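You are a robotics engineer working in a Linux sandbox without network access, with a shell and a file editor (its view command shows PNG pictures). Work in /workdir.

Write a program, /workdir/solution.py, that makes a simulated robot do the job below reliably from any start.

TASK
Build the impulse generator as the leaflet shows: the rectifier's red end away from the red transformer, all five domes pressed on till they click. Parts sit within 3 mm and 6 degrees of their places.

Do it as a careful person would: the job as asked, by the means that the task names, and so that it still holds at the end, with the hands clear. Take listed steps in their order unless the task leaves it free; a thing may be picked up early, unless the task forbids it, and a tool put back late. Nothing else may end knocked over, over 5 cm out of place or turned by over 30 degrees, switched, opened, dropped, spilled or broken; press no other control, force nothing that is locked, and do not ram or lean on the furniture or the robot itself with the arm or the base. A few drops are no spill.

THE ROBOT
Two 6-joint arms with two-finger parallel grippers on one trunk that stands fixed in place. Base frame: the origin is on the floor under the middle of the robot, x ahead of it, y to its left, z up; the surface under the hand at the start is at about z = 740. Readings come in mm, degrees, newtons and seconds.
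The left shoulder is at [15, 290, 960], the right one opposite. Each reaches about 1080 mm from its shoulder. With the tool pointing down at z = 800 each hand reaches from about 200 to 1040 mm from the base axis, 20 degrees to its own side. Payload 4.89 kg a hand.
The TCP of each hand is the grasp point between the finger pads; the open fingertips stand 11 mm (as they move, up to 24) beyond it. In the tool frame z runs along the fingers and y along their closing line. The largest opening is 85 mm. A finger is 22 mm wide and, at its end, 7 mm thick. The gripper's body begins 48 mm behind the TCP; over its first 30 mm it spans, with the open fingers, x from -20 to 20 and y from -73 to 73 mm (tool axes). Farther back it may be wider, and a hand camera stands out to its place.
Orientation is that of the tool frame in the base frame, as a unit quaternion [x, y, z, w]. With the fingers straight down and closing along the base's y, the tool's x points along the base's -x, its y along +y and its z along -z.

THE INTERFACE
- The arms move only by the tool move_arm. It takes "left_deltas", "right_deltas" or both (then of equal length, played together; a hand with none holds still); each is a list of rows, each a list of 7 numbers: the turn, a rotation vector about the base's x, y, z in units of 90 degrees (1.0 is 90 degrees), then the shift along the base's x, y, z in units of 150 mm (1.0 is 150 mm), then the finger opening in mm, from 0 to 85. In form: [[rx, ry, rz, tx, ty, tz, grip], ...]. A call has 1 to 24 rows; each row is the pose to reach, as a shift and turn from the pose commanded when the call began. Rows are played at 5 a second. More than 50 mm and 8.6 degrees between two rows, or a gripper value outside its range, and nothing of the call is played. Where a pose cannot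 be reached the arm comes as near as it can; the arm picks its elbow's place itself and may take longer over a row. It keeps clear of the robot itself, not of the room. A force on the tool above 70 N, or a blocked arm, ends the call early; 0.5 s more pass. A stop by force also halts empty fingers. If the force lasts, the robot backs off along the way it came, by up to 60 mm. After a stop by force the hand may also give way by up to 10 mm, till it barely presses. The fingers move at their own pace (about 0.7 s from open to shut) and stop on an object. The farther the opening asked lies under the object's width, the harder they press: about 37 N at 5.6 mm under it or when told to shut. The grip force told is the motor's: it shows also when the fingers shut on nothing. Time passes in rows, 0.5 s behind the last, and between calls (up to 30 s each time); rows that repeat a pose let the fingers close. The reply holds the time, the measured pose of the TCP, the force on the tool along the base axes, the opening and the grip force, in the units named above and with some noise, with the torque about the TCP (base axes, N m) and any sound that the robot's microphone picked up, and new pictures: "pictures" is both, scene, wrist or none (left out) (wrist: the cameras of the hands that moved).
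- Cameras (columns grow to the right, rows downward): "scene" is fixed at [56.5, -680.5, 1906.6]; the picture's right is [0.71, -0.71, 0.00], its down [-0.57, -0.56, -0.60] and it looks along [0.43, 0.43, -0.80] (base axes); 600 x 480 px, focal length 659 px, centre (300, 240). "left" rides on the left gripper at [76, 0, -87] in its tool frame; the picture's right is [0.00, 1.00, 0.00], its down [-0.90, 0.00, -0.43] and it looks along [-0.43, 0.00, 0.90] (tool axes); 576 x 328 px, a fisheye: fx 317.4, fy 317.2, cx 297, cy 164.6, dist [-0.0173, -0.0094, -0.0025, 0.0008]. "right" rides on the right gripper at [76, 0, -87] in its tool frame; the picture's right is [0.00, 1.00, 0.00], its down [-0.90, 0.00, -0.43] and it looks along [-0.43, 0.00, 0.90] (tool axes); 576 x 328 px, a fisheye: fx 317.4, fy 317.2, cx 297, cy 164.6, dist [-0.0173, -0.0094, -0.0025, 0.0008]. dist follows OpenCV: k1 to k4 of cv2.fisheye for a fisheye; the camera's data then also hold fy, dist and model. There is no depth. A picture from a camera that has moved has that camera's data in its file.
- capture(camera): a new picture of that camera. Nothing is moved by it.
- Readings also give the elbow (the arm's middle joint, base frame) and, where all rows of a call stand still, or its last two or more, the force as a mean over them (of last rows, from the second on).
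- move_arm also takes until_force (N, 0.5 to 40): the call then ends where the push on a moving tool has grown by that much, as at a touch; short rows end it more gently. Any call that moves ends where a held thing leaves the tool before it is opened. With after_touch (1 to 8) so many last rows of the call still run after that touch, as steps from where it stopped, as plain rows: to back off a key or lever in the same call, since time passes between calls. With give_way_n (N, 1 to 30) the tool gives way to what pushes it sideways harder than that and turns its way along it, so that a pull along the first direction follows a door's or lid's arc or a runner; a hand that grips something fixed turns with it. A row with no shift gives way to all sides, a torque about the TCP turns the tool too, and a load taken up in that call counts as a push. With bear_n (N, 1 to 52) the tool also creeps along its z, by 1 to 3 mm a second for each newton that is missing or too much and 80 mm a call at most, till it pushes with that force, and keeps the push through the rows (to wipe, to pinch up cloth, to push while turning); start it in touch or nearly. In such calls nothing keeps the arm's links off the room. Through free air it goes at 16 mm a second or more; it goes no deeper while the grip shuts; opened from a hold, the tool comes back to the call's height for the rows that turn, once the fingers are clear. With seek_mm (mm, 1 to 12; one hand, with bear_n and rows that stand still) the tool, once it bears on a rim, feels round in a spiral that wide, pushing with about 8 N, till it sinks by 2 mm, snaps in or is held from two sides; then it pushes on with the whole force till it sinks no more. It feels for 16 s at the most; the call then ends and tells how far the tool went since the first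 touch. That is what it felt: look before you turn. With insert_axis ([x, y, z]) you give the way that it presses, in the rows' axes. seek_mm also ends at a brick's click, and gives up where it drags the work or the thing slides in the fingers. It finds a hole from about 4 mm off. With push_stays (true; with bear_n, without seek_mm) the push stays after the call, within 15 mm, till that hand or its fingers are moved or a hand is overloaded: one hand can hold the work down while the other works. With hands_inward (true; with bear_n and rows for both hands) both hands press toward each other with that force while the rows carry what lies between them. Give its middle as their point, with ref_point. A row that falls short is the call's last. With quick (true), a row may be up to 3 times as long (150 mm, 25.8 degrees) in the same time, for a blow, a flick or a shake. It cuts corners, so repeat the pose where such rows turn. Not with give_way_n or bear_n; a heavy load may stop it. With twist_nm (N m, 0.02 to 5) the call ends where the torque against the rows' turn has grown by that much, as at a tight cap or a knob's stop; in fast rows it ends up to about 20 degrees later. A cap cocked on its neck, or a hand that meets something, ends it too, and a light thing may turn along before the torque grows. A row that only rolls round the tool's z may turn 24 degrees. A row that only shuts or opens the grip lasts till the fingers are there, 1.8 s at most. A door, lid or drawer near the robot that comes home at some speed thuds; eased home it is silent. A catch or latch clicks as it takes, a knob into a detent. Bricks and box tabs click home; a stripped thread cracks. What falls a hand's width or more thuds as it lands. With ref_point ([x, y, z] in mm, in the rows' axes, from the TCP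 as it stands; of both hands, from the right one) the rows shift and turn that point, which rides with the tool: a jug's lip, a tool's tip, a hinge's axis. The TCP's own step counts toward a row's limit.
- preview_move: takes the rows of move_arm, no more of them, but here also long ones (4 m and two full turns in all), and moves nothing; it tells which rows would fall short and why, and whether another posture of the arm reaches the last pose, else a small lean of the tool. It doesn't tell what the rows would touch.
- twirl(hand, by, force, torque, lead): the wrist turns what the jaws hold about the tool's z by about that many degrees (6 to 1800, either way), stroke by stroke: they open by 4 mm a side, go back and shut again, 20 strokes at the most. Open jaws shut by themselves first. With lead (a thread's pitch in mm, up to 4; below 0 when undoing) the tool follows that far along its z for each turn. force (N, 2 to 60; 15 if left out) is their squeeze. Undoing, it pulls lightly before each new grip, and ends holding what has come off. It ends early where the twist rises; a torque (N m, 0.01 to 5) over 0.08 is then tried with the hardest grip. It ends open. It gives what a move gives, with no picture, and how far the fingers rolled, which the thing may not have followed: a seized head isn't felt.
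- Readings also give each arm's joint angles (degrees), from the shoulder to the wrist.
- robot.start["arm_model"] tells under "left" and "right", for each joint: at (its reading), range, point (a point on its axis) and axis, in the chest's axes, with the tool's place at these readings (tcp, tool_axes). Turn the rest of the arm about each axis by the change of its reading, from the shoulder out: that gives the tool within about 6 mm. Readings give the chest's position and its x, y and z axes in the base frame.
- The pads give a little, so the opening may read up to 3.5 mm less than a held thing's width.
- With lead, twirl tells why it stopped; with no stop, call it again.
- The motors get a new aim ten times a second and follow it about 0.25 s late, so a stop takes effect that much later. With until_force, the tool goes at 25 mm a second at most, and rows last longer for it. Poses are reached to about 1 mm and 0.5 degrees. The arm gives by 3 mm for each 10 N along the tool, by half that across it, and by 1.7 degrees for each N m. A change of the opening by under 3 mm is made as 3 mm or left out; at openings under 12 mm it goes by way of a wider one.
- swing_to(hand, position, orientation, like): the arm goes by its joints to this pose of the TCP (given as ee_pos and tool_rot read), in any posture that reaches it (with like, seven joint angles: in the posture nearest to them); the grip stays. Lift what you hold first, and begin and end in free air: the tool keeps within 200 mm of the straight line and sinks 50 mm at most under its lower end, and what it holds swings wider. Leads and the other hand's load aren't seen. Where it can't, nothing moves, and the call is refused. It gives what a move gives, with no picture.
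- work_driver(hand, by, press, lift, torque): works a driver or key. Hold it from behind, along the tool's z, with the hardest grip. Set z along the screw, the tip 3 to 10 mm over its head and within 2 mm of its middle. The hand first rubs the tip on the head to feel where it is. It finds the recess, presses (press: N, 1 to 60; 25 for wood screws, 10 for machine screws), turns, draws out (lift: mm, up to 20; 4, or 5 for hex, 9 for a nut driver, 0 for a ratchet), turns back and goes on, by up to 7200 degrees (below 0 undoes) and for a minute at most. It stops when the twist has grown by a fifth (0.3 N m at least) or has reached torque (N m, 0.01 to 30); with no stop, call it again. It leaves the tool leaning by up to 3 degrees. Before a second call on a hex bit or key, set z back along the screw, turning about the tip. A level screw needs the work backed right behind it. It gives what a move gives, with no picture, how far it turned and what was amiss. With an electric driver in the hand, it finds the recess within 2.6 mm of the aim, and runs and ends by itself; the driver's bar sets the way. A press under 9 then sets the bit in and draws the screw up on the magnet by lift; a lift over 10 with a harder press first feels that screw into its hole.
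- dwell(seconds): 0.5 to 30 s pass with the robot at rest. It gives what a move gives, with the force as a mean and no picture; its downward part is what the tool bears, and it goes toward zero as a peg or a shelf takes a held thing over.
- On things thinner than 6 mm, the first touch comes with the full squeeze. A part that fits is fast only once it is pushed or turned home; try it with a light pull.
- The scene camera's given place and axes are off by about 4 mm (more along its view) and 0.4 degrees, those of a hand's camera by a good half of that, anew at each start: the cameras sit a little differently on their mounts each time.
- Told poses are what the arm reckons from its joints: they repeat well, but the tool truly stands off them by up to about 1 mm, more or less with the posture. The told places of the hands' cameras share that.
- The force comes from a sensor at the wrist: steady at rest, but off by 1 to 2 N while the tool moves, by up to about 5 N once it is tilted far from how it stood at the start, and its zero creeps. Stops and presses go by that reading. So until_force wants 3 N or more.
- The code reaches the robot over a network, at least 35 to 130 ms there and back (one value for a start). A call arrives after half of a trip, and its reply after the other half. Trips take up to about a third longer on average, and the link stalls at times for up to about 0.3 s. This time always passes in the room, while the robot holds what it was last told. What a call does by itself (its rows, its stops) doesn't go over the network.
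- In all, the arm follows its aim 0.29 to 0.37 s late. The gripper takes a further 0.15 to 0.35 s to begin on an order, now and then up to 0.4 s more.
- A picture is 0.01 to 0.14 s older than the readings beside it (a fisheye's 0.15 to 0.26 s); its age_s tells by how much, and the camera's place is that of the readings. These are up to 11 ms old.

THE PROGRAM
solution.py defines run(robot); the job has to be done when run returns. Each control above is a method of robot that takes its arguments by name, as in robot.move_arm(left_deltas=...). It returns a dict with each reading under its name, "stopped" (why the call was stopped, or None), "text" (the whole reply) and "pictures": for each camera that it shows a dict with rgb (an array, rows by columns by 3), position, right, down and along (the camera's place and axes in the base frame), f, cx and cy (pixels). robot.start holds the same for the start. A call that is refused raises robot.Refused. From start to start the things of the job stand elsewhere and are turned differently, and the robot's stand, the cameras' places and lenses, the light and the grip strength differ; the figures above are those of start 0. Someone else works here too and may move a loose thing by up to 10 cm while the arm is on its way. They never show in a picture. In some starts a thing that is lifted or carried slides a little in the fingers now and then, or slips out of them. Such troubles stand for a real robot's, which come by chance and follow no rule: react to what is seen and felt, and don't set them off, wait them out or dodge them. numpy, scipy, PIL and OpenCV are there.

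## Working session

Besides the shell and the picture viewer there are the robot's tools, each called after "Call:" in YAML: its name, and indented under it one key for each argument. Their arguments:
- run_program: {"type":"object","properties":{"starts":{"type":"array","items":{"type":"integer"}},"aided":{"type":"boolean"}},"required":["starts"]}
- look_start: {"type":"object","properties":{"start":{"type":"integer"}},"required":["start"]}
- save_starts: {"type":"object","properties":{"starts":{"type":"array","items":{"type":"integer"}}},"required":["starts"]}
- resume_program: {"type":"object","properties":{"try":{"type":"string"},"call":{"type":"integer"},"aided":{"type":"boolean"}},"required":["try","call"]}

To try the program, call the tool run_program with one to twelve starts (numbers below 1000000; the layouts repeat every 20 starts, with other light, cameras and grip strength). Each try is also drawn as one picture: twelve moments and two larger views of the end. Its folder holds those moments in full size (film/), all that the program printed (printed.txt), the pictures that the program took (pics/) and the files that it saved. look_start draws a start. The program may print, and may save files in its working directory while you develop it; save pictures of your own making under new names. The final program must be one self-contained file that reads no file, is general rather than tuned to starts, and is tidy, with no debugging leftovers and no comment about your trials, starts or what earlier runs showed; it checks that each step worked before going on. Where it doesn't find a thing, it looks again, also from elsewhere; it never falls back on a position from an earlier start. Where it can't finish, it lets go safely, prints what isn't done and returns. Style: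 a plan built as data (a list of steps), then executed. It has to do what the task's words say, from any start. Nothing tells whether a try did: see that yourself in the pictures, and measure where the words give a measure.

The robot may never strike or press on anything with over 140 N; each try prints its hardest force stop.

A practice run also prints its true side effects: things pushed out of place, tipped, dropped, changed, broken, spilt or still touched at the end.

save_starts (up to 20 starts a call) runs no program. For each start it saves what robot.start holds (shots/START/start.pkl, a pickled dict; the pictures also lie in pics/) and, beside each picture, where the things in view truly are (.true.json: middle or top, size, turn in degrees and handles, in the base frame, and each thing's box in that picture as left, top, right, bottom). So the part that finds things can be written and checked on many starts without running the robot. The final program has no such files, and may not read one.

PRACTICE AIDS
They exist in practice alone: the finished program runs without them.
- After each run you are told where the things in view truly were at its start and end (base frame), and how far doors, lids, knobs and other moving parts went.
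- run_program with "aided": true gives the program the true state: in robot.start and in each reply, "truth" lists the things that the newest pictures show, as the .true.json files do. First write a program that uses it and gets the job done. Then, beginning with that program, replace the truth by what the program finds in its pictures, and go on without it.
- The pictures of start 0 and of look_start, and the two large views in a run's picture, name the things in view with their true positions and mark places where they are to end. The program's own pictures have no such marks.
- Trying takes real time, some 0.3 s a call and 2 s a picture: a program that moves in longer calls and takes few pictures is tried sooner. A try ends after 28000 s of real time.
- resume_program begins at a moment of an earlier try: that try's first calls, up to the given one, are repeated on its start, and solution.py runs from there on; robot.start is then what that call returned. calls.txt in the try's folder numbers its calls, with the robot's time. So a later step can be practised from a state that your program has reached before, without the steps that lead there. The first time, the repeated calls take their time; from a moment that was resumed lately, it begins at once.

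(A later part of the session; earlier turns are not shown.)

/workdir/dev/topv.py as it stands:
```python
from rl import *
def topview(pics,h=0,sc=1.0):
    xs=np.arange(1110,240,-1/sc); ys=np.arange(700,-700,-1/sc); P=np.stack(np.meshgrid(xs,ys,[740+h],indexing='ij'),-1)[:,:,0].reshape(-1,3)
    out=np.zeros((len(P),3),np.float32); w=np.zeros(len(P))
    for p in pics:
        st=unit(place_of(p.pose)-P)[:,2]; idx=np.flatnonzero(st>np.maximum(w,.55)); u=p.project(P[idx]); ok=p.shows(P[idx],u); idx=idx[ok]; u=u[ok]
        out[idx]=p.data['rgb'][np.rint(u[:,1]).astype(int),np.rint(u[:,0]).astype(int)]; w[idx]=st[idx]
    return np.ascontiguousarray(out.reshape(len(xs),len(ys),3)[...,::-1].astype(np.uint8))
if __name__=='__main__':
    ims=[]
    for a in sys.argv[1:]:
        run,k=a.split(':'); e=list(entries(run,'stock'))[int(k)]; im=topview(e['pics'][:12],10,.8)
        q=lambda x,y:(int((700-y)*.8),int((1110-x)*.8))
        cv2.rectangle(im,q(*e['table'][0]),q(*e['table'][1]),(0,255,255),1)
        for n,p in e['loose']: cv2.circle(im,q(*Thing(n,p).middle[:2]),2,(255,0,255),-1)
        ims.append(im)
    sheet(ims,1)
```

Call:
run_program:
  starts: [400,401,402,403,404,405]

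```text
start 400: the program ran to its end; ended at 1022 s after 445 calls; force stops 0; side effects: none; picture: runs/024_start400/film.png
truly, at the start (base frame, mm): support insulator middle [746.0, 159.0, 787.0], turned 122.0 degrees; blue capacitor middle [521.0, 191.0, 787.0], turned 29.0 degrees; tail resistor middle [785.0, 237.0, 787.0], turned -88.0 degrees; yellow capacitor middle [821.0, 334.0, 787.0], turned -12.0 degrees; connecting cup middle [657.0, 87.0, 757.0], turned -98.0 degrees; connecting cup middle [558.0, 105.0, 757.0], turned 65.0 degrees; connecting cup middle [896.0, 208.0, 757.0], turned -145.0 degrees; connecting cup middle [589.0, 312.0, 757.0], turned 171.0 degrees; connecting cup middle [650.0, 187.0, 757.0], turned -57.0 degrees; rectifier stick middle [505.0, -324.0, 749.0], turned -87.0 degrees; green resistor middle [559.0, -26.0, 749.0], turned 64.0 degrees; spark gap tube middle [775.0, -233.0, 763.0], turned 170.0 degrees; orange resistor middle [611.0, -371.0, 749.0], turned -90.0 degrees; corona dome middle [708.0, -454.0, 752.0], turned 74.0 degrees; corona dome middle [549.0, -463.0, 752.0], turned 107.0 degrees; corona dome middle [584.0, -268.0, 752.0], turned 155.0 degrees
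truly, at the end (base frame, mm): support insulator middle [745.0, -90.0, 807.0], turned 91.0 degrees; blue capacitor middle [745.0, -195.0, 807.0], turned 1.0 degrees; tail resistor middle [640.0, -195.0, 807.0], turned -89.0 degrees; yellow capacitor middle [640.0, -90.0, 807.0], turned -90.0 degrees; connecting cup middle [745.0, -195.0, 862.0], turned -180.0 degrees; connecting cup middle [745.0, -90.0, 862.0], turned 1.0 degrees; connecting cup middle [640.0, -90.0, 862.0], turned -179.0 degrees; connecting cup middle [640.0, -195.0, 862.0], turned 89.0 degrees; connecting cup middle [745.0, 15.0, 862.0], turned -88.0 degrees; rectifier stick middle [746.0, -38.0, 864.0], turned -91.0 degrees; green resistor middle [746.0, -141.0, 864.0], turned 90.0 degrees; spark gap tube middle [693.0, -195.0, 864.0], turned 180.0 degrees; orange resistor middle [641.0, -141.0, 864.0], turned 90.0 degrees; corona dome middle [745.0, -195.0, 883.0], turned 155.0 degrees; corona dome middle [745.0, 15.0, 883.0], turned 166.0 degrees; corona dome middle [640.0, -90.0, 883.0], turned 155.0 degrees
The impulse generator is built.

start 401: the program ran to its end; ended at 1305 s after 561 calls; force stops 0; side effects: none; picture: runs/024_start401/film.png
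truly, at the start (base frame, mm): support insulator middle [844.0, -95.0, 787.0], turned 37.0 degrees; blue capacitor middle [951.0, 158.0, 787.0], turned 50.0 degrees; tail resistor middle [521.0, 214.0, 787.0], turned -70.0 degrees; yellow capacitor middle [782.0, 41.0, 787.0], turned -127.0 degrees; connecting cup middle [764.0, 192.0, 757.0], turned 77.0 degrees; connecting cup middle [662.0, 143.0, 757.0], turned -26.0 degrees; connecting cup middle [534.0, 51.0, 757.0], turned 47.0 degrees; connecting cup middle [565.0, 140.0, 757.0], turned 97.0 degrees; connecting cup middle [661.0, 61.0, 757.0], turned 153.0 degrees; rectifier stick middle [768.0, -535.0, 749.0], turned 70.0 degrees; green resistor middle [638.0, -554.0, 749.0], turned -31.0 degrees; spark gap tube middle [557.0, -386.0, 749.0], turned -131.0 degrees; orange resistor middle [696.0, -239.0, 763.0], turned -78.0 degrees; corona dome middle [882.0, -486.0, 752.0], turned 2.0 degrees; corona dome middle [831.0, -255.0, 752.0], turned -140.0 degrees; corona dome middle [892.0, -419.0, 752.0], turned -12.0 degrees
truly, at the end (base frame, mm): support insulator middle [745.0, -140.0, 807.0], turned -1.0 degrees; blue capacitor middle [745.0, -245.0, 807.0], turned 1.0 degrees; tail resistor middle [640.0, -245.0, 807.0], turned -90.0 degrees; yellow capacitor middle [640.0, -140.0, 807.0], turned -180.0 degrees; connecting cup middle [640.0, -140.0, 862.0], turned 0.0 degrees; connecting cup middle [640.0, -245.0, 862.0], turned -89.0 degrees; connecting cup middle [745.0, -140.0, 862.0], turned -1.0 degrees; connecting cup middle [745.0, -35.0, 862.0], turned 89.0 degrees; connecting cup middle [745.0, -245.0, 862.0], turned 91.0 degrees; rectifier stick middle [745.0, -88.0, 864.0], turned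 -90.0 degrees; green resistor middle [745.0, -192.0, 864.0], turned 90.0 degrees; spark gap tube middle [693.0, -245.0, 864.0], turned -180.0 degrees; orange resistor middle [639.0, -192.0, 864.0], turned 90.0 degrees; corona dome middle [745.0, -245.0, 883.0], turned 42.0 degrees; corona dome middle [640.0, -140.0, 883.0], turned 179.0 degrees; corona dome middle [640.0, -245.0, 883.0], turned 18.0 degrees
fit the blue capacitor at blue: the blue capacitor cannot be put down as it is held
fit the connecting cup at yellow: the fingers missed the connecting cup
The impulse generator is built.

start 402: the program ran to its end; ended at 1364 s after 647 calls; force stops 0; side effects: none; picture: runs/024_start402/film.png
truly, at the start (base frame, mm): support insulator middle [504.0, 311.0, 787.0], turned 62.0 degrees; blue capacitor middle [546.0, 224.0, 787.0], turned -112.0 degrees; tail resistor middle [434.0, 206.0, 787.0], turned 126.0 degrees; yellow capacitor middle [740.0, 367.0, 787.0], turned 41.0 degrees; connecting cup middle [443.0, -43.0, 757.0], turned 25.0 degrees; connecting cup middle [543.0, 146.0, 757.0], turned 143.0 degrees; connecting cup middle [691.0, 267.0, 757.0], turned -93.0 degrees; connecting cup middle [772.0, 206.0, 757.0], turned -53.0 degrees; connecting cup middle [433.0, 295.0, 757.0], turned -6.0 degrees; rectifier stick middle [582.0, -233.0, 763.0], turned 137.0 degrees; green resistor middle [421.0, -250.0, 749.0], turned 77.0 degrees; spark gap tube middle [509.0, -141.0, 763.0], turned -31.0 degrees; orange resistor middle [658.0, -478.0, 749.0], turned -84.0 degrees; corona dome middle [875.0, -417.0, 752.0], turned -32.0 degrees; corona dome middle [497.0, -449.0, 752.0], turned 172.0 degrees; corona dome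 middle [799.0, -433.0, 752.0], turned -127.0 degrees
truly, at the end (base frame, mm): support insulator middle [645.0, -90.0, 807.0], turned 1.0 degrees; blue capacitor middle [645.0, -195.0, 807.0], turned 178.0 degrees; tail resistor middle [540.0, -195.0, 807.0], turned 91.0 degrees; yellow capacitor middle [540.0, -90.0, 807.0], turned -91.0 degrees; connecting cup middle [645.0, -90.0, 862.0], turned -1.0 degrees; connecting cup middle [645.0, -195.0, 862.0], turned 91.0 degrees; connecting cup middle [645.0, 15.0, 862.0], turned -90.0 degrees; connecting cup middle [540.0, -195.0, 862.0], turned -90.0 degrees; connecting cup middle [540.0, -90.0, 862.0], turned 0.0 degrees; rectifier stick middle [645.0, -38.0, 864.0], turned -90.0 degrees; green resistor middle [645.0, -143.0, 864.0], turned 90.0 degrees; spark gap tube middle [593.0, -195.0, 864.0], turned 0.0 degrees; orange resistor middle [541.0, -143.0, 864.0], turned 90.0 degrees; corona dome middle [540.0, -90.0, 883.0], turned -102.0 degrees; corona dome middle [645.0, -90.0, 883.0], turned -109.0 degrees; corona dome middle [540.0, -195.0, 883.0], turned -147.0 degrees
fit the yellow capacitor at yellow: the yellow capacitor cannot be gripped
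fit the yellow capacitor at yellow: the yellow capacitor cannot be gripped
fit the yellow capacitor at yellow: the yellow capacitor cannot be gripped
fit the yellow capacitor at yellow: the yellow capacitor cannot be gripped
fit the yellow capacitor at yellow: the yellow capacitor cannot be gripped
The impulse generator is built.

start 403: the program ran to its end; ended at 1532 s after 645 calls; force stops 0; side effects: none; picture: runs/024_start403/film.png
truly, at the start (base frame, mm): support insulator middle [548.0, 124.0, 787.0], turned 92.0 degrees; blue capacitor middle [579.0, 249.0, 787.0], turned -101.0 degrees; tail resistor middle [373.0, 24.0, 787.0], turned -76.0 degrees; yellow capacitor middle [439.0, 184.0, 787.0], turned 108.0 degrees; connecting cup middle [389.0, -194.0, 757.0], turned 170.0 degrees; connecting cup middle [649.0, 53.0, 757.0], turned 167.0 degrees; connecting cup middle [477.0, 61.0, 757.0], turned 94.0 degrees; connecting cup middle [656.0, 175.0, 757.0], turned 109.0 degrees; connecting cup middle [458.0, 275.0, 757.0], turned -115.0 degrees; rectifier stick middle [553.0, -277.0, 763.0], turned 110.0 degrees; green resistor middle [624.0, -107.0, 763.0], turned 113.0 degrees; spark gap tube middle [555.0, -547.0, 749.0], turned -167.0 degrees; orange resistor middle [449.0, -405.0, 749.0], turned 88.0 degrees; corona dome middle [447.0, -514.0, 752.0], turned -37.0 degrees; corona dome middle [822.0, -454.0, 752.0], turned -84.0 degrees; corona dome middle [394.0, -363.0, 752.0], turned -143.0 degrees
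truly, at the end (base frame, mm): support insulator middle [595.0, -140.0, 807.0], turned 90.0 degrees; blue capacitor middle [595.0, -245.0, 807.0], turned 180.0 degrees; tail resistor middle [490.0, -245.0, 807.0], turned -179.0 degrees; yellow capacitor middle [490.0, -140.0, 807.0], turned 90.0 degrees; connecting cup middle [595.0, -35.0, 862.0], turned 180.0 degrees; connecting cup middle [595.0, -246.0, 862.0], turned 180.0 degrees; connecting cup middle [595.0, -141.0, 862.0], turned 90.0 degrees; connecting cup middle [490.0, -140.0, 862.0], turned 90.0 degrees; connecting cup middle [490.0, -245.0, 862.0], turned 180.0 degrees; rectifier stick middle [596.0, -88.0, 864.0], turned -90.0 degrees; green resistor middle [596.0, -193.0, 864.0], turned 90.0 degrees; spark gap tube middle [543.0, -246.0, 864.0], turned 180.0 degrees; orange resistor middle [491.0, -193.0, 864.0], turned -90.0 degrees; corona dome middle [595.0, -35.0, 883.0], turned 12.0 degrees; corona dome middle [595.0, -246.0, 883.0], turned -94.0 degrees; corona dome middle [490.0, -245.0, 883.0], turned -28.0 degrees
fit the tail resistor at white: the right arm was stopped: stopped in row 10 (right hand): the held thing left the tool; the commanded pose is now the measured one
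fit the connecting cup at red: the fingers missed the connecting cup
The impulse generator is built.

start 404: the program ran to its end; ended at 1047 s after 456 calls; force stops 0; side effects: none; picture: runs/024_start404/film.png
truly, at the start (base frame, mm): support insulator middle [812.0, 6.0, 787.0], turned -127.0 degrees; blue capacitor middle [672.0, 390.0, 787.0], turned 129.0 degrees; tail resistor middle [555.0, 209.0, 787.0], turned 38.0 degrees; yellow capacitor middle [576.0, 24.0, 787.0], turned 146.0 degrees; connecting cup middle [558.0, -54.0, 757.0], turned 99.0 degrees; connecting cup middle [542.0, 121.0, 757.0], turned -143.0 degrees; connecting cup middle [779.0, 223.0, 757.0], turned -13.0 degrees; connecting cup middle [563.0, 321.0, 757.0], turned 96.0 degrees; connecting cup middle [667.0, 248.0, 757.0], turned -36.0 degrees; rectifier stick middle [718.0, -160.0, 749.0], turned -8.0 degrees; green resistor middle [663.0, -326.0, 749.0], turned 178.0 degrees; spark gap tube middle [794.0, -245.0, 766.0], turned -90.0 degrees; orange resistor middle [692.0, -45.0, 763.0], turned 78.0 degrees; corona dome middle [803.0, -350.0, 752.0], turned -140.0 degrees; corona dome middle [572.0, -196.0, 752.0], turned 110.0 degrees; corona dome middle [531.0, -295.0, 752.0], turned -161.0 degrees
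truly, at the end (base frame, mm): support insulator middle [745.0, 10.0, 807.0], turned -89.0 degrees; blue capacitor middle [745.0, -95.0, 807.0], turned 89.0 degrees; tail resistor middle [640.0, -95.0, 807.0], turned 0.0 degrees; yellow capacitor middle [640.0, 10.0, 807.0], turned -179.0 degrees; connecting cup middle [745.0, 10.0, 862.0], turned 90.0 degrees; connecting cup middle [745.0, -95.0, 862.0], turned 180.0 degrees; connecting cup middle [640.0, 10.0, 862.0], turned 0.0 degrees; connecting cup middle [745.0, 115.0, 862.0], turned 90.0 degrees; connecting cup middle [640.0, -95.0, 862.0], turned -89.0 degrees; rectifier stick middle [746.0, 62.0, 864.0], turned -90.0 degrees; green resistor middle [746.0, -43.0, 864.0], turned -90.0 degrees; spark gap tube middle [694.0, -94.0, 864.0], turned 180.0 degrees; orange resistor middle [640.0, -42.0, 864.0], turned 90.0 degrees; corona dome middle [640.0, -95.0, 883.0], turned -120.0 degrees; corona dome middle [745.0, 115.0, 883.0], turned 140.0 degrees; corona dome middle [745.0, -95.0, 883.0], turned -121.0 degrees
The impulse generator is built.

start 405: the program ran to its end; ended at 1078 s after 472 calls; force stops 0; side effects: none; picture: runs/024_start405/film.png
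truly, at the start (base frame, mm): support insulator middle [465.0, 179.0, 787.0], turned 154.0 degrees; blue capacitor middle [630.0, 176.0, 787.0], turned -110.0 degrees; tail resistor middle [603.0, 303.0, 787.0], turned 171.0 degrees; yellow capacitor middle [602.0, 89.0, 787.0], turned 32.0 degrees; connecting cup middle [373.0, 0.0, 757.0], turned 175.0 degrees; connecting cup middle [732.0, 207.0, 757.0], turned -19.0 degrees; connecting cup middle [436.0, 286.0, 757.0], turned -167.0 degrees; connecting cup middle [358.0, 141.0, 757.0], turned -178.0 degrees; connecting cup middle [545.0, 185.0, 757.0], turned 85.0 degrees; rectifier stick middle [653.0, -61.0, 759.0], turned -163.0 degrees; green resistor middle [519.0, -235.0, 763.0], turned -20.0 degrees; spark gap tube middle [616.0, -464.0, 749.0], turned -23.0 degrees; orange resistor middle [408.0, -300.0, 749.0], turned -47.0 degrees; corona dome middle [434.0, -385.0, 752.0], turned 155.0 degrees; corona dome middle [751.0, -385.0, 752.0], turned -17.0 degrees; corona dome middle [397.0, -460.0, 752.0], turned -93.0 degrees
truly, at the end (base frame, mm): support insulator middle [595.0, -90.0, 807.0], turned 89.0 degrees; blue capacitor middle [595.0, -195.0, 807.0], turned 178.0 degrees; tail resistor middle [490.0, -195.0, 807.0], turned 90.0 degrees; yellow capacitor middle [490.0, -90.0, 807.0], turned 0.0 degrees; connecting cup middle [595.0, -90.0, 862.0], turned 179.0 degrees; connecting cup middle [490.0, -91.0, 862.0], turned -90.0 degrees; connecting cup middle [595.0, -195.0, 862.0], turned -180.0 degrees; connecting cup middle [595.0, 15.0, 862.0], turned -180.0 degrees; connecting cup middle [490.0, -195.0, 862.0], turned 90.0 degrees; rectifier stick middle [595.0, -39.0, 864.0], turned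 -90.0 degrees; green resistor middle [595.0, -143.0, 864.0], turned 90.0 degrees; spark gap tube middle [542.0, -195.0, 864.0], turned 0.0 degrees; orange resistor middle [491.0, -143.0, 864.0], turned 90.0 degrees; corona dome middle [595.0, 15.0, 883.0], turned -145.0 degrees; corona dome middle [490.0, -195.0, 883.0], turned 11.0 degrees; corona dome middle [490.0, -91.0, 883.0], turned -43.0 degrees
The impulse generator is built.
```

View /workdir/runs/024_start402/film.png

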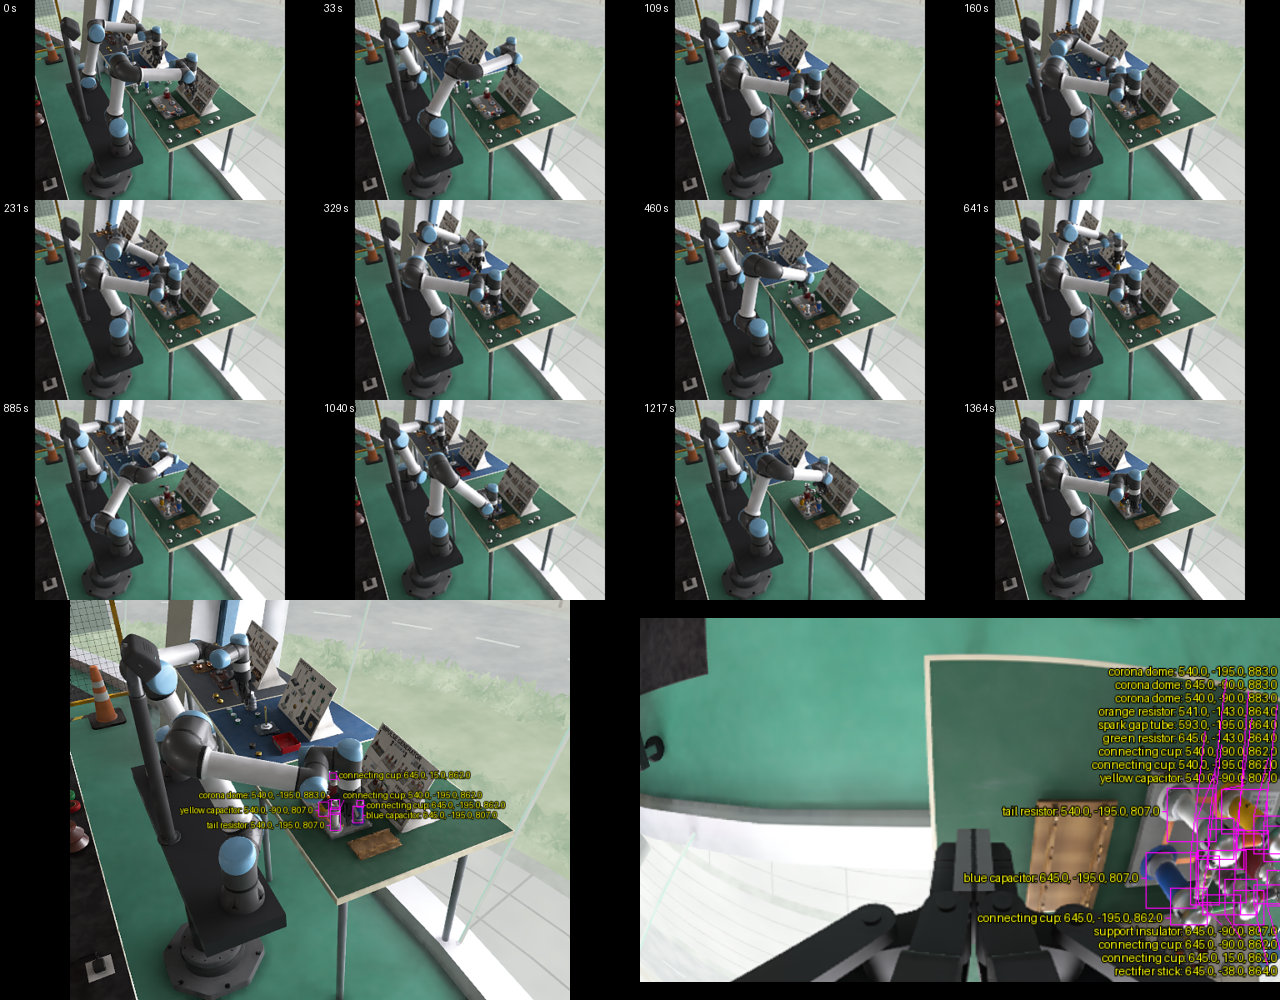

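```bash
cd /workdir; ls runs/024_start402; ls runs/024_start402/pics | grep png | wc -l; sed -n 1,200p runs/024_start402/calls.txt | cut -c1-150 | head -150; cat dev/debug.py
```

```text
calls.txt
film
film.png
pics
printed.txt
solution.py
161
1 2.9 s move_arm
2 5.1 s move_arm
3 7.2 s move_arm
4 7.4 s capture
5 10.3 s move_arm
6 10.4 s capture
7 12.8 s move_arm
8 12.9 s capture
9 15.4 s move_arm
10 15.5 s capture
11 18.4 s move_arm
12 18.4 s capture
13 20.9 s move_arm
14 21.0 s capture
15 23.1 s move_arm
16 25.1 s move_arm
17 25.2 s capture
18 28.1 s move_arm
19 28.2 s capture
20 30.6 s move_arm
21 30.7 s capture
22 33.2 s move_arm
23 33.3 s capture
24 36.1 s move_arm
25 36.2 s capture
26 38.7 s move_arm
27 38.8 s capture
28 40.8 s move_arm
29 54.5 s move_arm
30 54.6 s capture
31 58.1 s move_arm
32 58.1 s capture
33 61.6 s move_arm
34 61.7 s capture
35 65.6 s move_arm
36 69.1 s move_arm
37 69.2 s capture
38 72.7 s move_arm
39 72.7 s capture
40 76.2 s move_arm
41 76.3 s capture
42 109.4 s move_arm
43 114.8 s move_arm
44 114.9 s capture
45 118.8 s move_arm
46 118.9 s capture
47 121.8 s move_arm
48 125.9 s move_arm
49 127.8 s move_arm
50 129.7 s move_arm
51 135.6 s move_arm
52 141.1 s move_arm
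53 142.2 s move_arm
54 142.2 s capture
55 143.3 s move_arm
56 144.2 s move_arm
57 145.8 s move_arm
58 148.3 s move_arm
59 149.2 s move_arm
60 151.1 s move_arm
61 153.8 s move_arm
62 153.8 s capture
63 160.0 s move_arm
64 160.1 s capture
65 164.0 s move_arm
66 164.1 s capture
67 167.1 s move_arm
68 171.2 s move_arm
69 173.1 s move_arm
70 174.9 s move_arm
71 180.8 s move_arm
72 182.1 s move_arm
73 182.2 s capture
74 183.3 s move_arm
75 184.1 s move_arm
76 185.7 s move_arm
77 188.2 s move_arm
78 189.1 s move_arm
79 191.0 s move_arm
80 193.6 s move_arm
81 193.7 s capture
82 198.8 s move_arm
83 198.8 s capture
84 200.2 s move_arm
85 202.9 s move_arm
86 204.7 s move_arm
87 206.8 s move_arm
88 212.5 s move_arm
89 218.0 s move_arm
90 221.0 s move_arm
91 221.1 s capture
92 222.7 s move_arm
93 223.5 s move_arm
94 225.1 s move_arm
95 227.8 s move_arm
96 228.7 s move_arm
97 230.7 s move_arm
98 233.0 s move_arm
99 233.1 s capture
100 238.3 s move_arm
101 243.8 s move_arm
102 243.9 s capture
103 245.2 s move_arm
104 247.9 s move_arm
105 249.7 s move_arm
106 251.6 s move_arm
107 257.4 s move_arm
108 262.8 s move_arm
109 264.8 s move_arm
110 264.9 s capture
111 266.4 s move_arm
112 267.3 s move_arm
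113 268.9 s move_arm
114 270.6 s move_arm
115 272.1 s move_arm
116 273.9 s move_arm
117 274.0 s capture
118 275.6 s move_arm
119 277.0 s move_arm
120 278.6 s move_arm
121 281.2 s move_arm
122 282.1 s move_arm
123 283.9 s move_arm
124 286.2 s move_arm
125 286.2 s capture
126 291.6 s move_arm
127 291.6 s capture
128 292.9 s move_arm
129 295.6 s move_arm
130 297.4 s move_arm
131 299.3 s move_arm
132 305.0 s move_arm
133 309.1 s move_arm
134 309.2 s capture
135 310.9 s move_arm
136 311.7 s move_arm
137 313.3 s move_arm
138 315.9 s move_arm
139 316.8 s move_arm
140 318.9 s move_arm
141 321.1 s move_arm
142 321.2 s capture
143 325.4 s move_arm
144 329.3 s move_arm
145 329.3 s capture
146 330.6 s move_arm
147 335.2 s move_arm
148 337.1 s move_arm
149 339.1 s move_arm
150 343.2 s move_arm


# ================= development only
import pickle, time, traceback
_S = dict(robot=None, truth={}, log=[], calls=0, t=0.0, pics=0, ims=[])
_out = open('log.txt', 'w')
def _say(*a):
    print(f"[{_S['calls']} {_S['t']:.0f}s]", *a, file=_out, flush=True)
_print = print
def print(*a, **k):
    _print(*a, **k)
    if 'file' not in k: _say('PRINT', *a)
class _Robot:
    def __init__(s, r): s.r = r; s.start = r.start; s.Refused = r.Refused
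    def __getattr__(s, name):
        def call(**k):
            rep = getattr(s.r, name)(**k); _S['calls'] += 1; _S['t'] = rep.get('time_s', _S['t'])
            t = rep.get('truth')
            if t: _S['truth'] = t['things'] if isinstance(t, dict) else t
            txt = rep['text']
            odd = [l for l in txt.splitlines() if l.startswith('heard') or 'out of reach' in l]
            if odd or (rep.get('stopped') and 'until_force' not in k): _say('   !', rep.get('stopped'), *odd)
            if rep.get('stopped') and 'until_force' in k and 'grown' not in str(rep.get('stopped')) and _S.get('st') != str(rep['stopped'])[:12]:
                _S['st'] = str(rep['stopped'])[:12]; _say('   stop text:', rep['stopped'])
            return rep
        return call
def _err(name, pose):
    c = [t for t in _S['truth'] if t['name'] == name]
    if not c: return ''
    m = apply(pose, SHAPES[name].middle); t = min(c, key=lambda t: length(m - t['centre']))
    yaw = wrap(heading(pose[:3, 2]) - t['yaw'], 180) if name in STICKS else wrap(heading(pose[:3, 0]) - t['yaw'], 90) * (name != DOME)
    tilt = math.degrees(math.asin(abs(pose[2, 2]))) if name in STICKS else math.degrees(math.acos(min(1, pose[2, 2])))
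    return f"err {(m - t['centre']).round(1)} yaw {yaw:.1f} tilt {tilt:.1f}/{t['tilt']}"
def _crop(pic, things, text, half=130, sc=1.5):
    u0 = pic.project(np.mean([t.middle for t in things], 0)); M = np.array([[sc, 0, sc * (half - u0[0])], [0, sc, sc * (half - u0[1])]])
    im = cv2.warpAffine(np.ascontiguousarray(pic.data['rgb'][..., ::-1]), M, (int(2 * half * sc),) * 2, flags=cv2.INTER_CUBIC)
    for k, t in enumerate(things):
        for _, c in Match(t.shape, [pic], [o for o in things if o is not t and o.name != 'socket']).curves(t.pose):
            for u in pic.project(apply(t.pose, c[:, :3])):
                q = np.round((u - u0 + half) * sc).astype(int)
                if 0 <= q.min() and q.max() < len(im): im[q[1], q[0]] = (255, 0, 255) if k == 0 else (0, 0, 255)
    cv2.putText(im, f"{_S['calls']} {text}", (3, 12), 0, .42, (0, 255, 255), 1)
    cv2.imwrite(f"ov_{_S['calls']:04d}_{text.split()[0]}.jpg", im, [1, 92])
def _keep(tag, pics, **k):
    _S['log'].append(dict(tag=tag, call=_S['calls'], truth=_S['truth'], pics=[dict(n=p.n, side=p.side, data={a: b for a, b in p.data.items() if a != 'rgb'}, tool=p.tool, opening=p.opening, mount=p.camera.mount.copy(), gains=p.camera.gains) for p in pics], **k))
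def _wrap(cls, name):
    def deco(f):
        old = getattr(cls, name)
        setattr(cls, name, lambda *a, **k: f(old, *a, **k))
    return deco
def _tp(tool):
    yaw, off = yaw_and_swing(tool); return f"{place_of(tool).round(1)} yaw {yaw:.0f} off {length(off):.0f}"
@_wrap(Hand, 'look')
def _(old, h, *g):
    p = old(h, *g); p.n = _S['calls']; p.side = h.side; return p
@_wrap(Hand, 'feel')
def _(old, h, goal, force, step):
    r = old(h, goal, force, step)
    if r: _say(f"   touch {(place_of(h.tool) - place_of(goal)).round(1)} from goal, F {h.reading('wrist_force')} open {h.opening}")
    return r
@_wrap(Builder, 'take_stock')
def _(old, b, pics, known=None):
    t0 = time.process_time(); old(b, pics, known)
    _keep('stock', pics, known=known and [(t.name, t.pose) for t in known], loose=[(t.name, t.pose) for t in b.bench.loose], built=[(t.name, t.pose) for t in b.bench.built], fixed={k: getattr(b.bench, k) and getattr(b.bench, k).pose for k in ('plate', 'leaflet', 'rack')}, table=b.bench.table, clutter=np.packbits(b.bench.clutter.solid))
    _say(f"stock {len(b.bench.loose)}/{b.bench.wanted.total()} cpu {time.process_time() - t0:.0f} plate {place_of(b.bench.plate.pose).round(1)}", [(t.name[:5], *t.middle.round().astype(int).tolist()) for t in b.bench.loose])
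@_wrap(Builder, 'look_closely')
def _(old, b, t, pics):
    before = t.pose
    try: old(b, t, pics)
    finally:
        _keep('close', pics, name=t.name, before=before, pose=t.pose)
        _say(f"  close {t.name} {t.middle.round(1)} moved {length(place_of(t.pose) - place_of(before)):.1f} like {b.bench.match(t, pics).likeness(t.pose):.2f}", _err(t.name, t.pose))
        _crop(pics[-1], [t], 'close ' + t.name, *((130, 1.5) if t.fallen else (65, 3)))
@_wrap(Builder, 'pick')
def _(old, b, t, goals):
    h = old(b, t, goals)
    _say(f"  picked {t.name} by {h.side} {_tp(h.tool)} open {h.opening} hold {place_of(h.hold).round(1)}" if h else f"  no grip for {t.name}")
    return h
@_wrap(Builder, 'check_hold')
def _(old, b, h, pic):
    before = h.hold
    try: return old(b, h, pic)
    finally:
        d = h.hold @ inverse(before); now = pic.tool @ h.hold; m = Match(h.load.shape, [pic])
        _keep('hold', [pic], name=h.load.name, before=before, hold=h.hold)
        _say(f"  hold {h.load.name} shift {(apply(h.hold, h.load.shape.middle) - apply(before, h.load.shape.middle)).round(1)} turn {rotation_vector(d).round(1)} like {m.likeness(now):.2f} open {h.opening}", _err(h.load.name, now), '| before', _err(h.load.name, pic.tool @ before))
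        _S['pic'] = pic
        _crop(pic, [Thing(h.load.name, now)], 'hold ' + h.load.name)
@_wrap(Builder, 'lower')
def _(old, b, h, tool, leeway, **k):
    r = old(b, h, tool, leeway, **k); _say(f"  lower {h.load.name} -> {r} at {_tp(tool)} part {apply(tool @ h.hold, h.load.shape.middle).round(1)}"); return r
@_wrap(Builder, 'sits')
def _(old, b, step, pics):
    bases = b.bench.bases(step.posts); seat = seat_on(step.part, bases); r = old(b, step, pics)
    t = (b.bench.bridges[step.posts] if step.part in STICKS else b.bench.towers[step.posts[0]][-1]) if r else Thing(step.part, seat)
    _keep('sits', pics, name=step.part, seat=seat, pose=t.pose, ok=r, bases=[(x.name, x.pose) for x in bases], built=[(x.name, x.pose) for x in b.bench.built])
    _say(f"  sits {r} off seat {(place_of(t.pose) - place_of(seat)).round(1)} like {Match(t.shape, pics).likeness(t.pose):.2f}", _err(t.name, t.pose))
    _crop(pics[-1], [t], 'sits ' + t.name, 100, 2); return r
@_wrap(Builder, 'carry_out')
def _(old, b, step):
    _say('STEP', step, f'cpu {time.process_time():.0f}'); return old(b, step)
_run = run
def run(robot):
    try: _run(_Robot(robot))
    except Exception: print(traceback.format_exc()[-1500:])
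    finally:
        _say('END', f'cpu {time.process_time():.0f}'); pickle.dump(_S['log'], open('log.pkl', 'wb')); _print('calls', _S['calls'], 'time', _S['t'])
import os, random
_N = int(os.getcwd().rsplit('start', 1)[1]) if 'start' in os.getcwd() and os.getcwd().rsplit('start', 1)[1].isdigit() else -1
_say('start', _N, os.getcwd())
def _drop(b, h, goal, rng):
    """carry toward goal and open the fingers on the way"""
    up = at_height(h.aim, CRUISE); h.move(up)
    n = max(3, math.ceil(length(place_of(goal) - place_of(up)) / 45)); k = rng.randrange(1, n)
    goal = shift(place_of(goal) - place_of(up)) @ up
    rows = [[0, 0, 0, *((place_of(goal) - place_of(up)) * (i + 1) / n / 150), h.grip if i < k - 2 else 60] for i in range(n)]
    h.reply = h.robot.move_arm(**{f'{h.side}_deltas': np.array(rows, float).tolist()}); h.aim = h.tool; h.grip = 60.
    h.set_grip(60); _say('NOTE dropped', h.load.name); h.load = None
@_wrap(Builder, 'hand_over')
def _(old, b, h, pitch):
    _say(f'NOTE hand_over {h.load.name} from {h.side} pitch {pitch:.0f}'); r = old(b, h, pitch); _say('NOTE taken over'); return r
def _topple(b, t, rng):
    """let a part fall from a leaning hand over a free place"""
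    goals = b.bench.parking(t); h = b.pick(t, goals)
    if not h: return
    tool = b.plan_release(h, goals).tool; h.move(*b.route(h, at_height(tool, CRUISE)))
    yaw = h.wrist(tool)[1] + rng.uniform(-40, 40)
    h.move(tool_pose((*place_of(tool)[:2], TABLE + (90 if t.name in COLUMNS else 125)), yaw, -40 if t.name in COLUMNS else -65), rest=2)
    h.set_grip(70); t.pose = shift((*place_of(h.tool @ h.hold)[:2], TABLE)); b.bench.loose.append(Thing('tail resistor', t.pose)); h.load = None; _say('NOTE dropped', t.name); h.move(at_height(tool, CRUISE))
if 1000 <= _N < 2000:
    def _run(robot):
        b = Builder(robot); b.set_up(); rng = random.Random(_N)
        for name in (CUP, DOME, CUP, DOME):
            try: _topple(b, rng.choice([t for t in b.bench.loose if t.name == name]), rng)
            except Setback as x: _say('NOTE', x); break
        b.bench.loose = [t for t in b.bench.loose if t.name != 'tail resistor'] + [t for t in b.bench.loose if t.name == 'tail resistor'][:1]
        for _ in range(3):
            try:
                b.free_hands(); b.take_stock(b.sweep(), b.bench.loose); fallen = [t for t in b.bench.loose if t.fallen]
                _say('NOTE fallen', [(t.name, _err(t.name, t.pose)) for t in fallen])
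                if not fallen: break
                for t in fallen: b.move_aside(t)
            except Setback as x: print(x)
        b.withdraw()
if 2000 <= _N < 3000:
    _rng = random.Random(_N); _S['drops'] = set(_rng.sample(range(18), 3)); _S['fetches'] = 0
    @_wrap(Builder, 'fetch')
    def _(old, b, name, goals):
        h = old(b, name, goals); _S['fetches'] += 1
        if _S['fetches'] - 1 in _S['drops']:
            way = b.route(h, b.viewpoint(h, b.plan_release(h, goals).tool)); k = _rng.randrange(1, len(way))
            h.move(*way[:k + 1])
            g = h.grip; h.grip = g + 14; h.move(h.aim, *way[k + 1:k + 4], rest=2); h.set_grip(g); _say('NOTE dropped', name, k, len(way), (place_of(h.aim @ h.hold) - Z * TABLE).round()); raise Setback('injected drop')
        return h
```

```bash
cd /workdir; cat dev/t_2201.py; cat dev/t_new2.py; cat dev/rl.py; ls runs/024_start402/pics | grep png | tr '\n' ' '; cat runs/024_start402/pics/145_left.json
```

```text
from t_new2 import *
import rl
def raw(run,tag): return [e for e in pickle.load(open(f'/workdir/runs/{run}/log.pkl','rb')) if e['tag']==tag]
def setup(run,k):
    e=raw(run,'stock')[k]; B=bench_of(e); B.loose=[Thing(*x) for x in e['loose']]
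    B.clutter.solid=np.unpackbits(e['clutter'])[:B.clutter.solid.size].reshape(B.clutter.solid.shape).astype(bool); B.clutter.carve([])
    r=R(); r.start=pickle.load(open('/workdir/shots/0/start.pkl','rb')); b=Builder(r); b.bench=B
    for h in b.hands: h.aim=h.home
    return b,B,e
if __name__=='__main__':
  for run in ('021_start2201','020_start2102'):
    b,B,e=setup(run,-1); t=[t for t in B.loose if t.fallen][0]; room=B.room([t]); print(run,t.middle,t.pose[:3,2],apply(inverse(B.leaflet.pose),t.hull).max(0))
    res=[]
    for c,tool,w in grips(t):
        for h in b.hands:
            s=full_strain(h,tool)
            if s<math.inf: res.append((min(g:=[round(float(room.gap(h,p,w+5,w,axial=8)),1) for p in (tool,way_in(tool),between(way_in(tool),hover(tool),.4),hover(tool))]),g,round(c,1),round(s,1),h.side,np.r_[yaw_and_swing(tool)].round().tolist(),w,bool(room.route(h,hover(tool)))))
    for x in sorted(res,key=lambda x:-x[0])[:6]: print('  ',x)
    print(len(res),choose_grip(b.hands,t,room).cost,choose_grip(b.hands,t,room,B.parking(t)).cost)
from rl import *
from topv import topview
class R: pass
def bench_of(e):
    F=e['fixed']; B=Bench(Thing('plate',F['plate']),e['table'],Thing('leaflet',F['leaflet']),Thing('rack',F['rack']))
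    for n,p in e['built']:
        if n in('socket','transformer'): continue
        if n in STICKS: B.add(Thing(n,p),min(TRACKS,key=lambda t:length((apply(F['plate'],(post(t[0])+post(t[1]))/2)-place_of(p))[:2])))
        else: B.add(Thing(n,p),(min(POSTS,key=lambda c:length((place_of(B.towers[c][0].pose)-place_of(p))[:2])),))
    return B
if __name__=='__main__':
  ims=[]
  for run,k in (('017_start112',0),('017_start119',1),('017_start109',2),('017_start109',3),('017_start110',1)):
    for i,e in enumerate(entries(run,'stock')):
        if i==0: first=e
        if i==k: break
    B=bench_of(e); B.clutter.carve(first['pics']); pics=e['pics'][:12] if k else e['pics']; B.clutter.carve(pics); t0=time.process_time()
    S=Search(pics,B); S.look_again([Thing(*x) for x in (e['known'] or e['loose'])]); S.accept(.72); B.loose=S.found
    new=[(round(m,2),t.name[:5],t.middle.round().tolist()) for m,t in sorted(S.trials,key=lambda x:-x[0]) if not any(length(t.middle-Thing(*x).middle)<5 for x in (e['known'] or e['loose']))]
    print(run,k,len(B.clutter.hull),dict(S.missing),'%.0fs'%(time.process_time()-t0),new[:4])
    r=R(); r.start=pickle.load(open('/workdir/shots/0/start.pkl','rb')); b=Builder(r); b.bench=B
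    for h in b.hands: h.aim=h.home
    for t in B.loose:
        if t.middle[1]>B.table[1,1]:
            c=choose_grip(b.hands,t,B.room([t]),[(0.,p) for p in alike(CUP,seat_on(CUP,B.bases(['yellow'])))]); print('   grip',t.middle.round(),c.cost,c.hand and (c.opening,yaw_and_swing(c.tool)))
    c=B.clutter.hull; im=topview(pics[:12],10,.6); q=lambda x,y:(int((700-y)*.6),int((1110-x)*.6))
    for x,y,z in c[np.argsort(c[:,2])]: cv2.circle(im,q(x,y),1,tuple(int(k) for k in cv2.applyColorMap(np.uint8([[(z-740)*1.45]]),cv2.COLORMAP_JET)[0,0]),-1)
    ims.append(im[:,:260])
  sheet(ims,5)
from common import *
def files(run):
    caps=[int(l.split()[0]) for l in open(f'/workdir/runs/{run}/calls.txt') if l.split()[-1]=='capture']
    fs=sorted((f for f in glob.glob(f'/workdir/runs/{run}/pics/*.png') if '/000_' not in f),key=lambda f:int(os.path.basename(f).split('_')[0]))
    return dict(zip(caps,fs))
def entries(run,*tags):
    F=files(run)
    for e in pickle.load(open(f'/workdir/runs/{run}/log.pkl','rb')):
        if tags and e['tag'] not in tags: continue
        ps=[]
        for p in e['pics']:
            c=Camera(); c.mount=p['mount']; c.gains=p['gains']
            ps.append(Picture(dict(p['data'],rgb=np.ascontiguousarray(cv2.imread(F[p['n']])[...,::-1])),c,p['tool'],p['opening']))
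        e['pics']=ps; e['run']=run; yield e
def runs(*pats): return [os.path.basename(os.path.dirname(f)) for p in pats for f in sorted(glob.glob(f'/workdir/runs/{p}*/log.pkl'))]
def truth_of(e,name,pose,tol=15):
    c=[t for t in e['truth'] if t['name']==name]; m=apply(pose,SHAPES[name].middle)
    t=min(c,key=lambda t:length(m-t['centre'])) if c else None
    return t if t and length(m-t['centre'])<tol else None
000_left.png 000_right.png 000_scene.png 005_left.png 008_left.png 010_left.png 013_left.png 015_left.png 018_left.png 021_right.png 024_right.png 026_right.png 029_right.png 031_right.png 034_right.png 038_left.png 040_left.png 043_left.png 047_right.png 049_right.png 052_right.png 056_left.png 059_left.png 069_left.png 079_left.png 082_left.png 084_left.png 093_left.png 102_left.png 104_left.png 114_left.png 123_left.png 127_right.png 136_right.png 144_right.png 152_right.png 155_right.png 163_right.png 171_right.png 175_left.png 181_left.png 190_left.png 195_left.png 198_left.png 200_left.png 202_left.png 204_left.png 206_left.png 209_right.png 211_right.png 214_right.png 216_right.png 218_right.png 220_right.png 223_right.png 229_left.png 231_left.png 233_left.png 235_left.png 237_left.png 239_left.png 243_right.png 245_right.png 247_right.png 249_right.png 251_right.png 253_right.png 256_right.png 262_left.png 264_left.png 266_left.png 268_left.png 270_left.png 272_left.png 275_right.png 278_right.png 280_right.png 282_right.png 284_right.png 286_right.png 289_right.png 295_left.png 297_left.png 299_left.png 301_left.png 303_left.png 305_left.png 308_right.png 311_right.png 313_right.png 315_right.png 317_right.png 319_right.png 322_right.png 328_left.png 330_left.png 332_left.png 334_left.png 336_left.png 338_left.png 341_right.png 343_right.png 345_right.png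 347_right.png 350_right.png 352_right.png 355_right.png 358_left.png 368_left.png 376_left.png 378_left.png 386_left.png 394_left.png 398_right.png 405_right.png 413_right.png 415_right.png 424_right.png 432_right.png 436_left.png 444_left.png 452_left.png 455_left.png 462_left.png 470_left.png 473_right.png 476_right.png 484_right.png 492_right.png 496_left.png 498_left.png 504_left.png 512_left.png 514_left.png 516_left.png 524_left.png 532_left.png 535_right.png 537_right.png 547_right.png 555_right.png 557_right.png 559_right.png 568_right.png 576_right.png 588_right.png 590_right.png 599_right.png 607_right.png 617_right.png 619_right.png 627_right.png 635_right.png 645_right.png 647_right.png 654_right.png 663_right.png 674_right.png 676_right.png 685_right.png 693_right.png cat: runs/024_start402/pics/145_left.json: No such file or directory
```

```bash
cd /workdir; ls runs/024_start402/pics | grep -v png | head -5; cat runs/024_start402/pics/358_left.json; python - <<'E'
import cv2,numpy as np
d='/workdir/runs/024_start402/pics/'
ims=[cv2.imread(d+f) for f in ['015_left.png','018_left.png','204_left.png','206_left.png','338_left.png','358_left.png']]
cv2.imwrite('/workdir/pics/m402.png',np.vstack([np.hstack(ims[i:i+2]) for i in (0,2,4)]))
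E
```

```text
000_left.json
000_right.json
000_scene.json
005_left.json
008_left.json
{"position": [727.4, 293.7, 972.9], "right": [-0.9846, 0.1749, -0.0013], "down": [0.1572, 0.8878, 0.4325], "along": [0.0768, 0.4256, -0.9017], "f": 317.4, "cx": 297.0, "cy": 164.6, "fy": 317.2, "dist": [-0.0173, -0.0094, -0.0025, 0.0008], "model": "fisheye", "age_s": 0.257}
```

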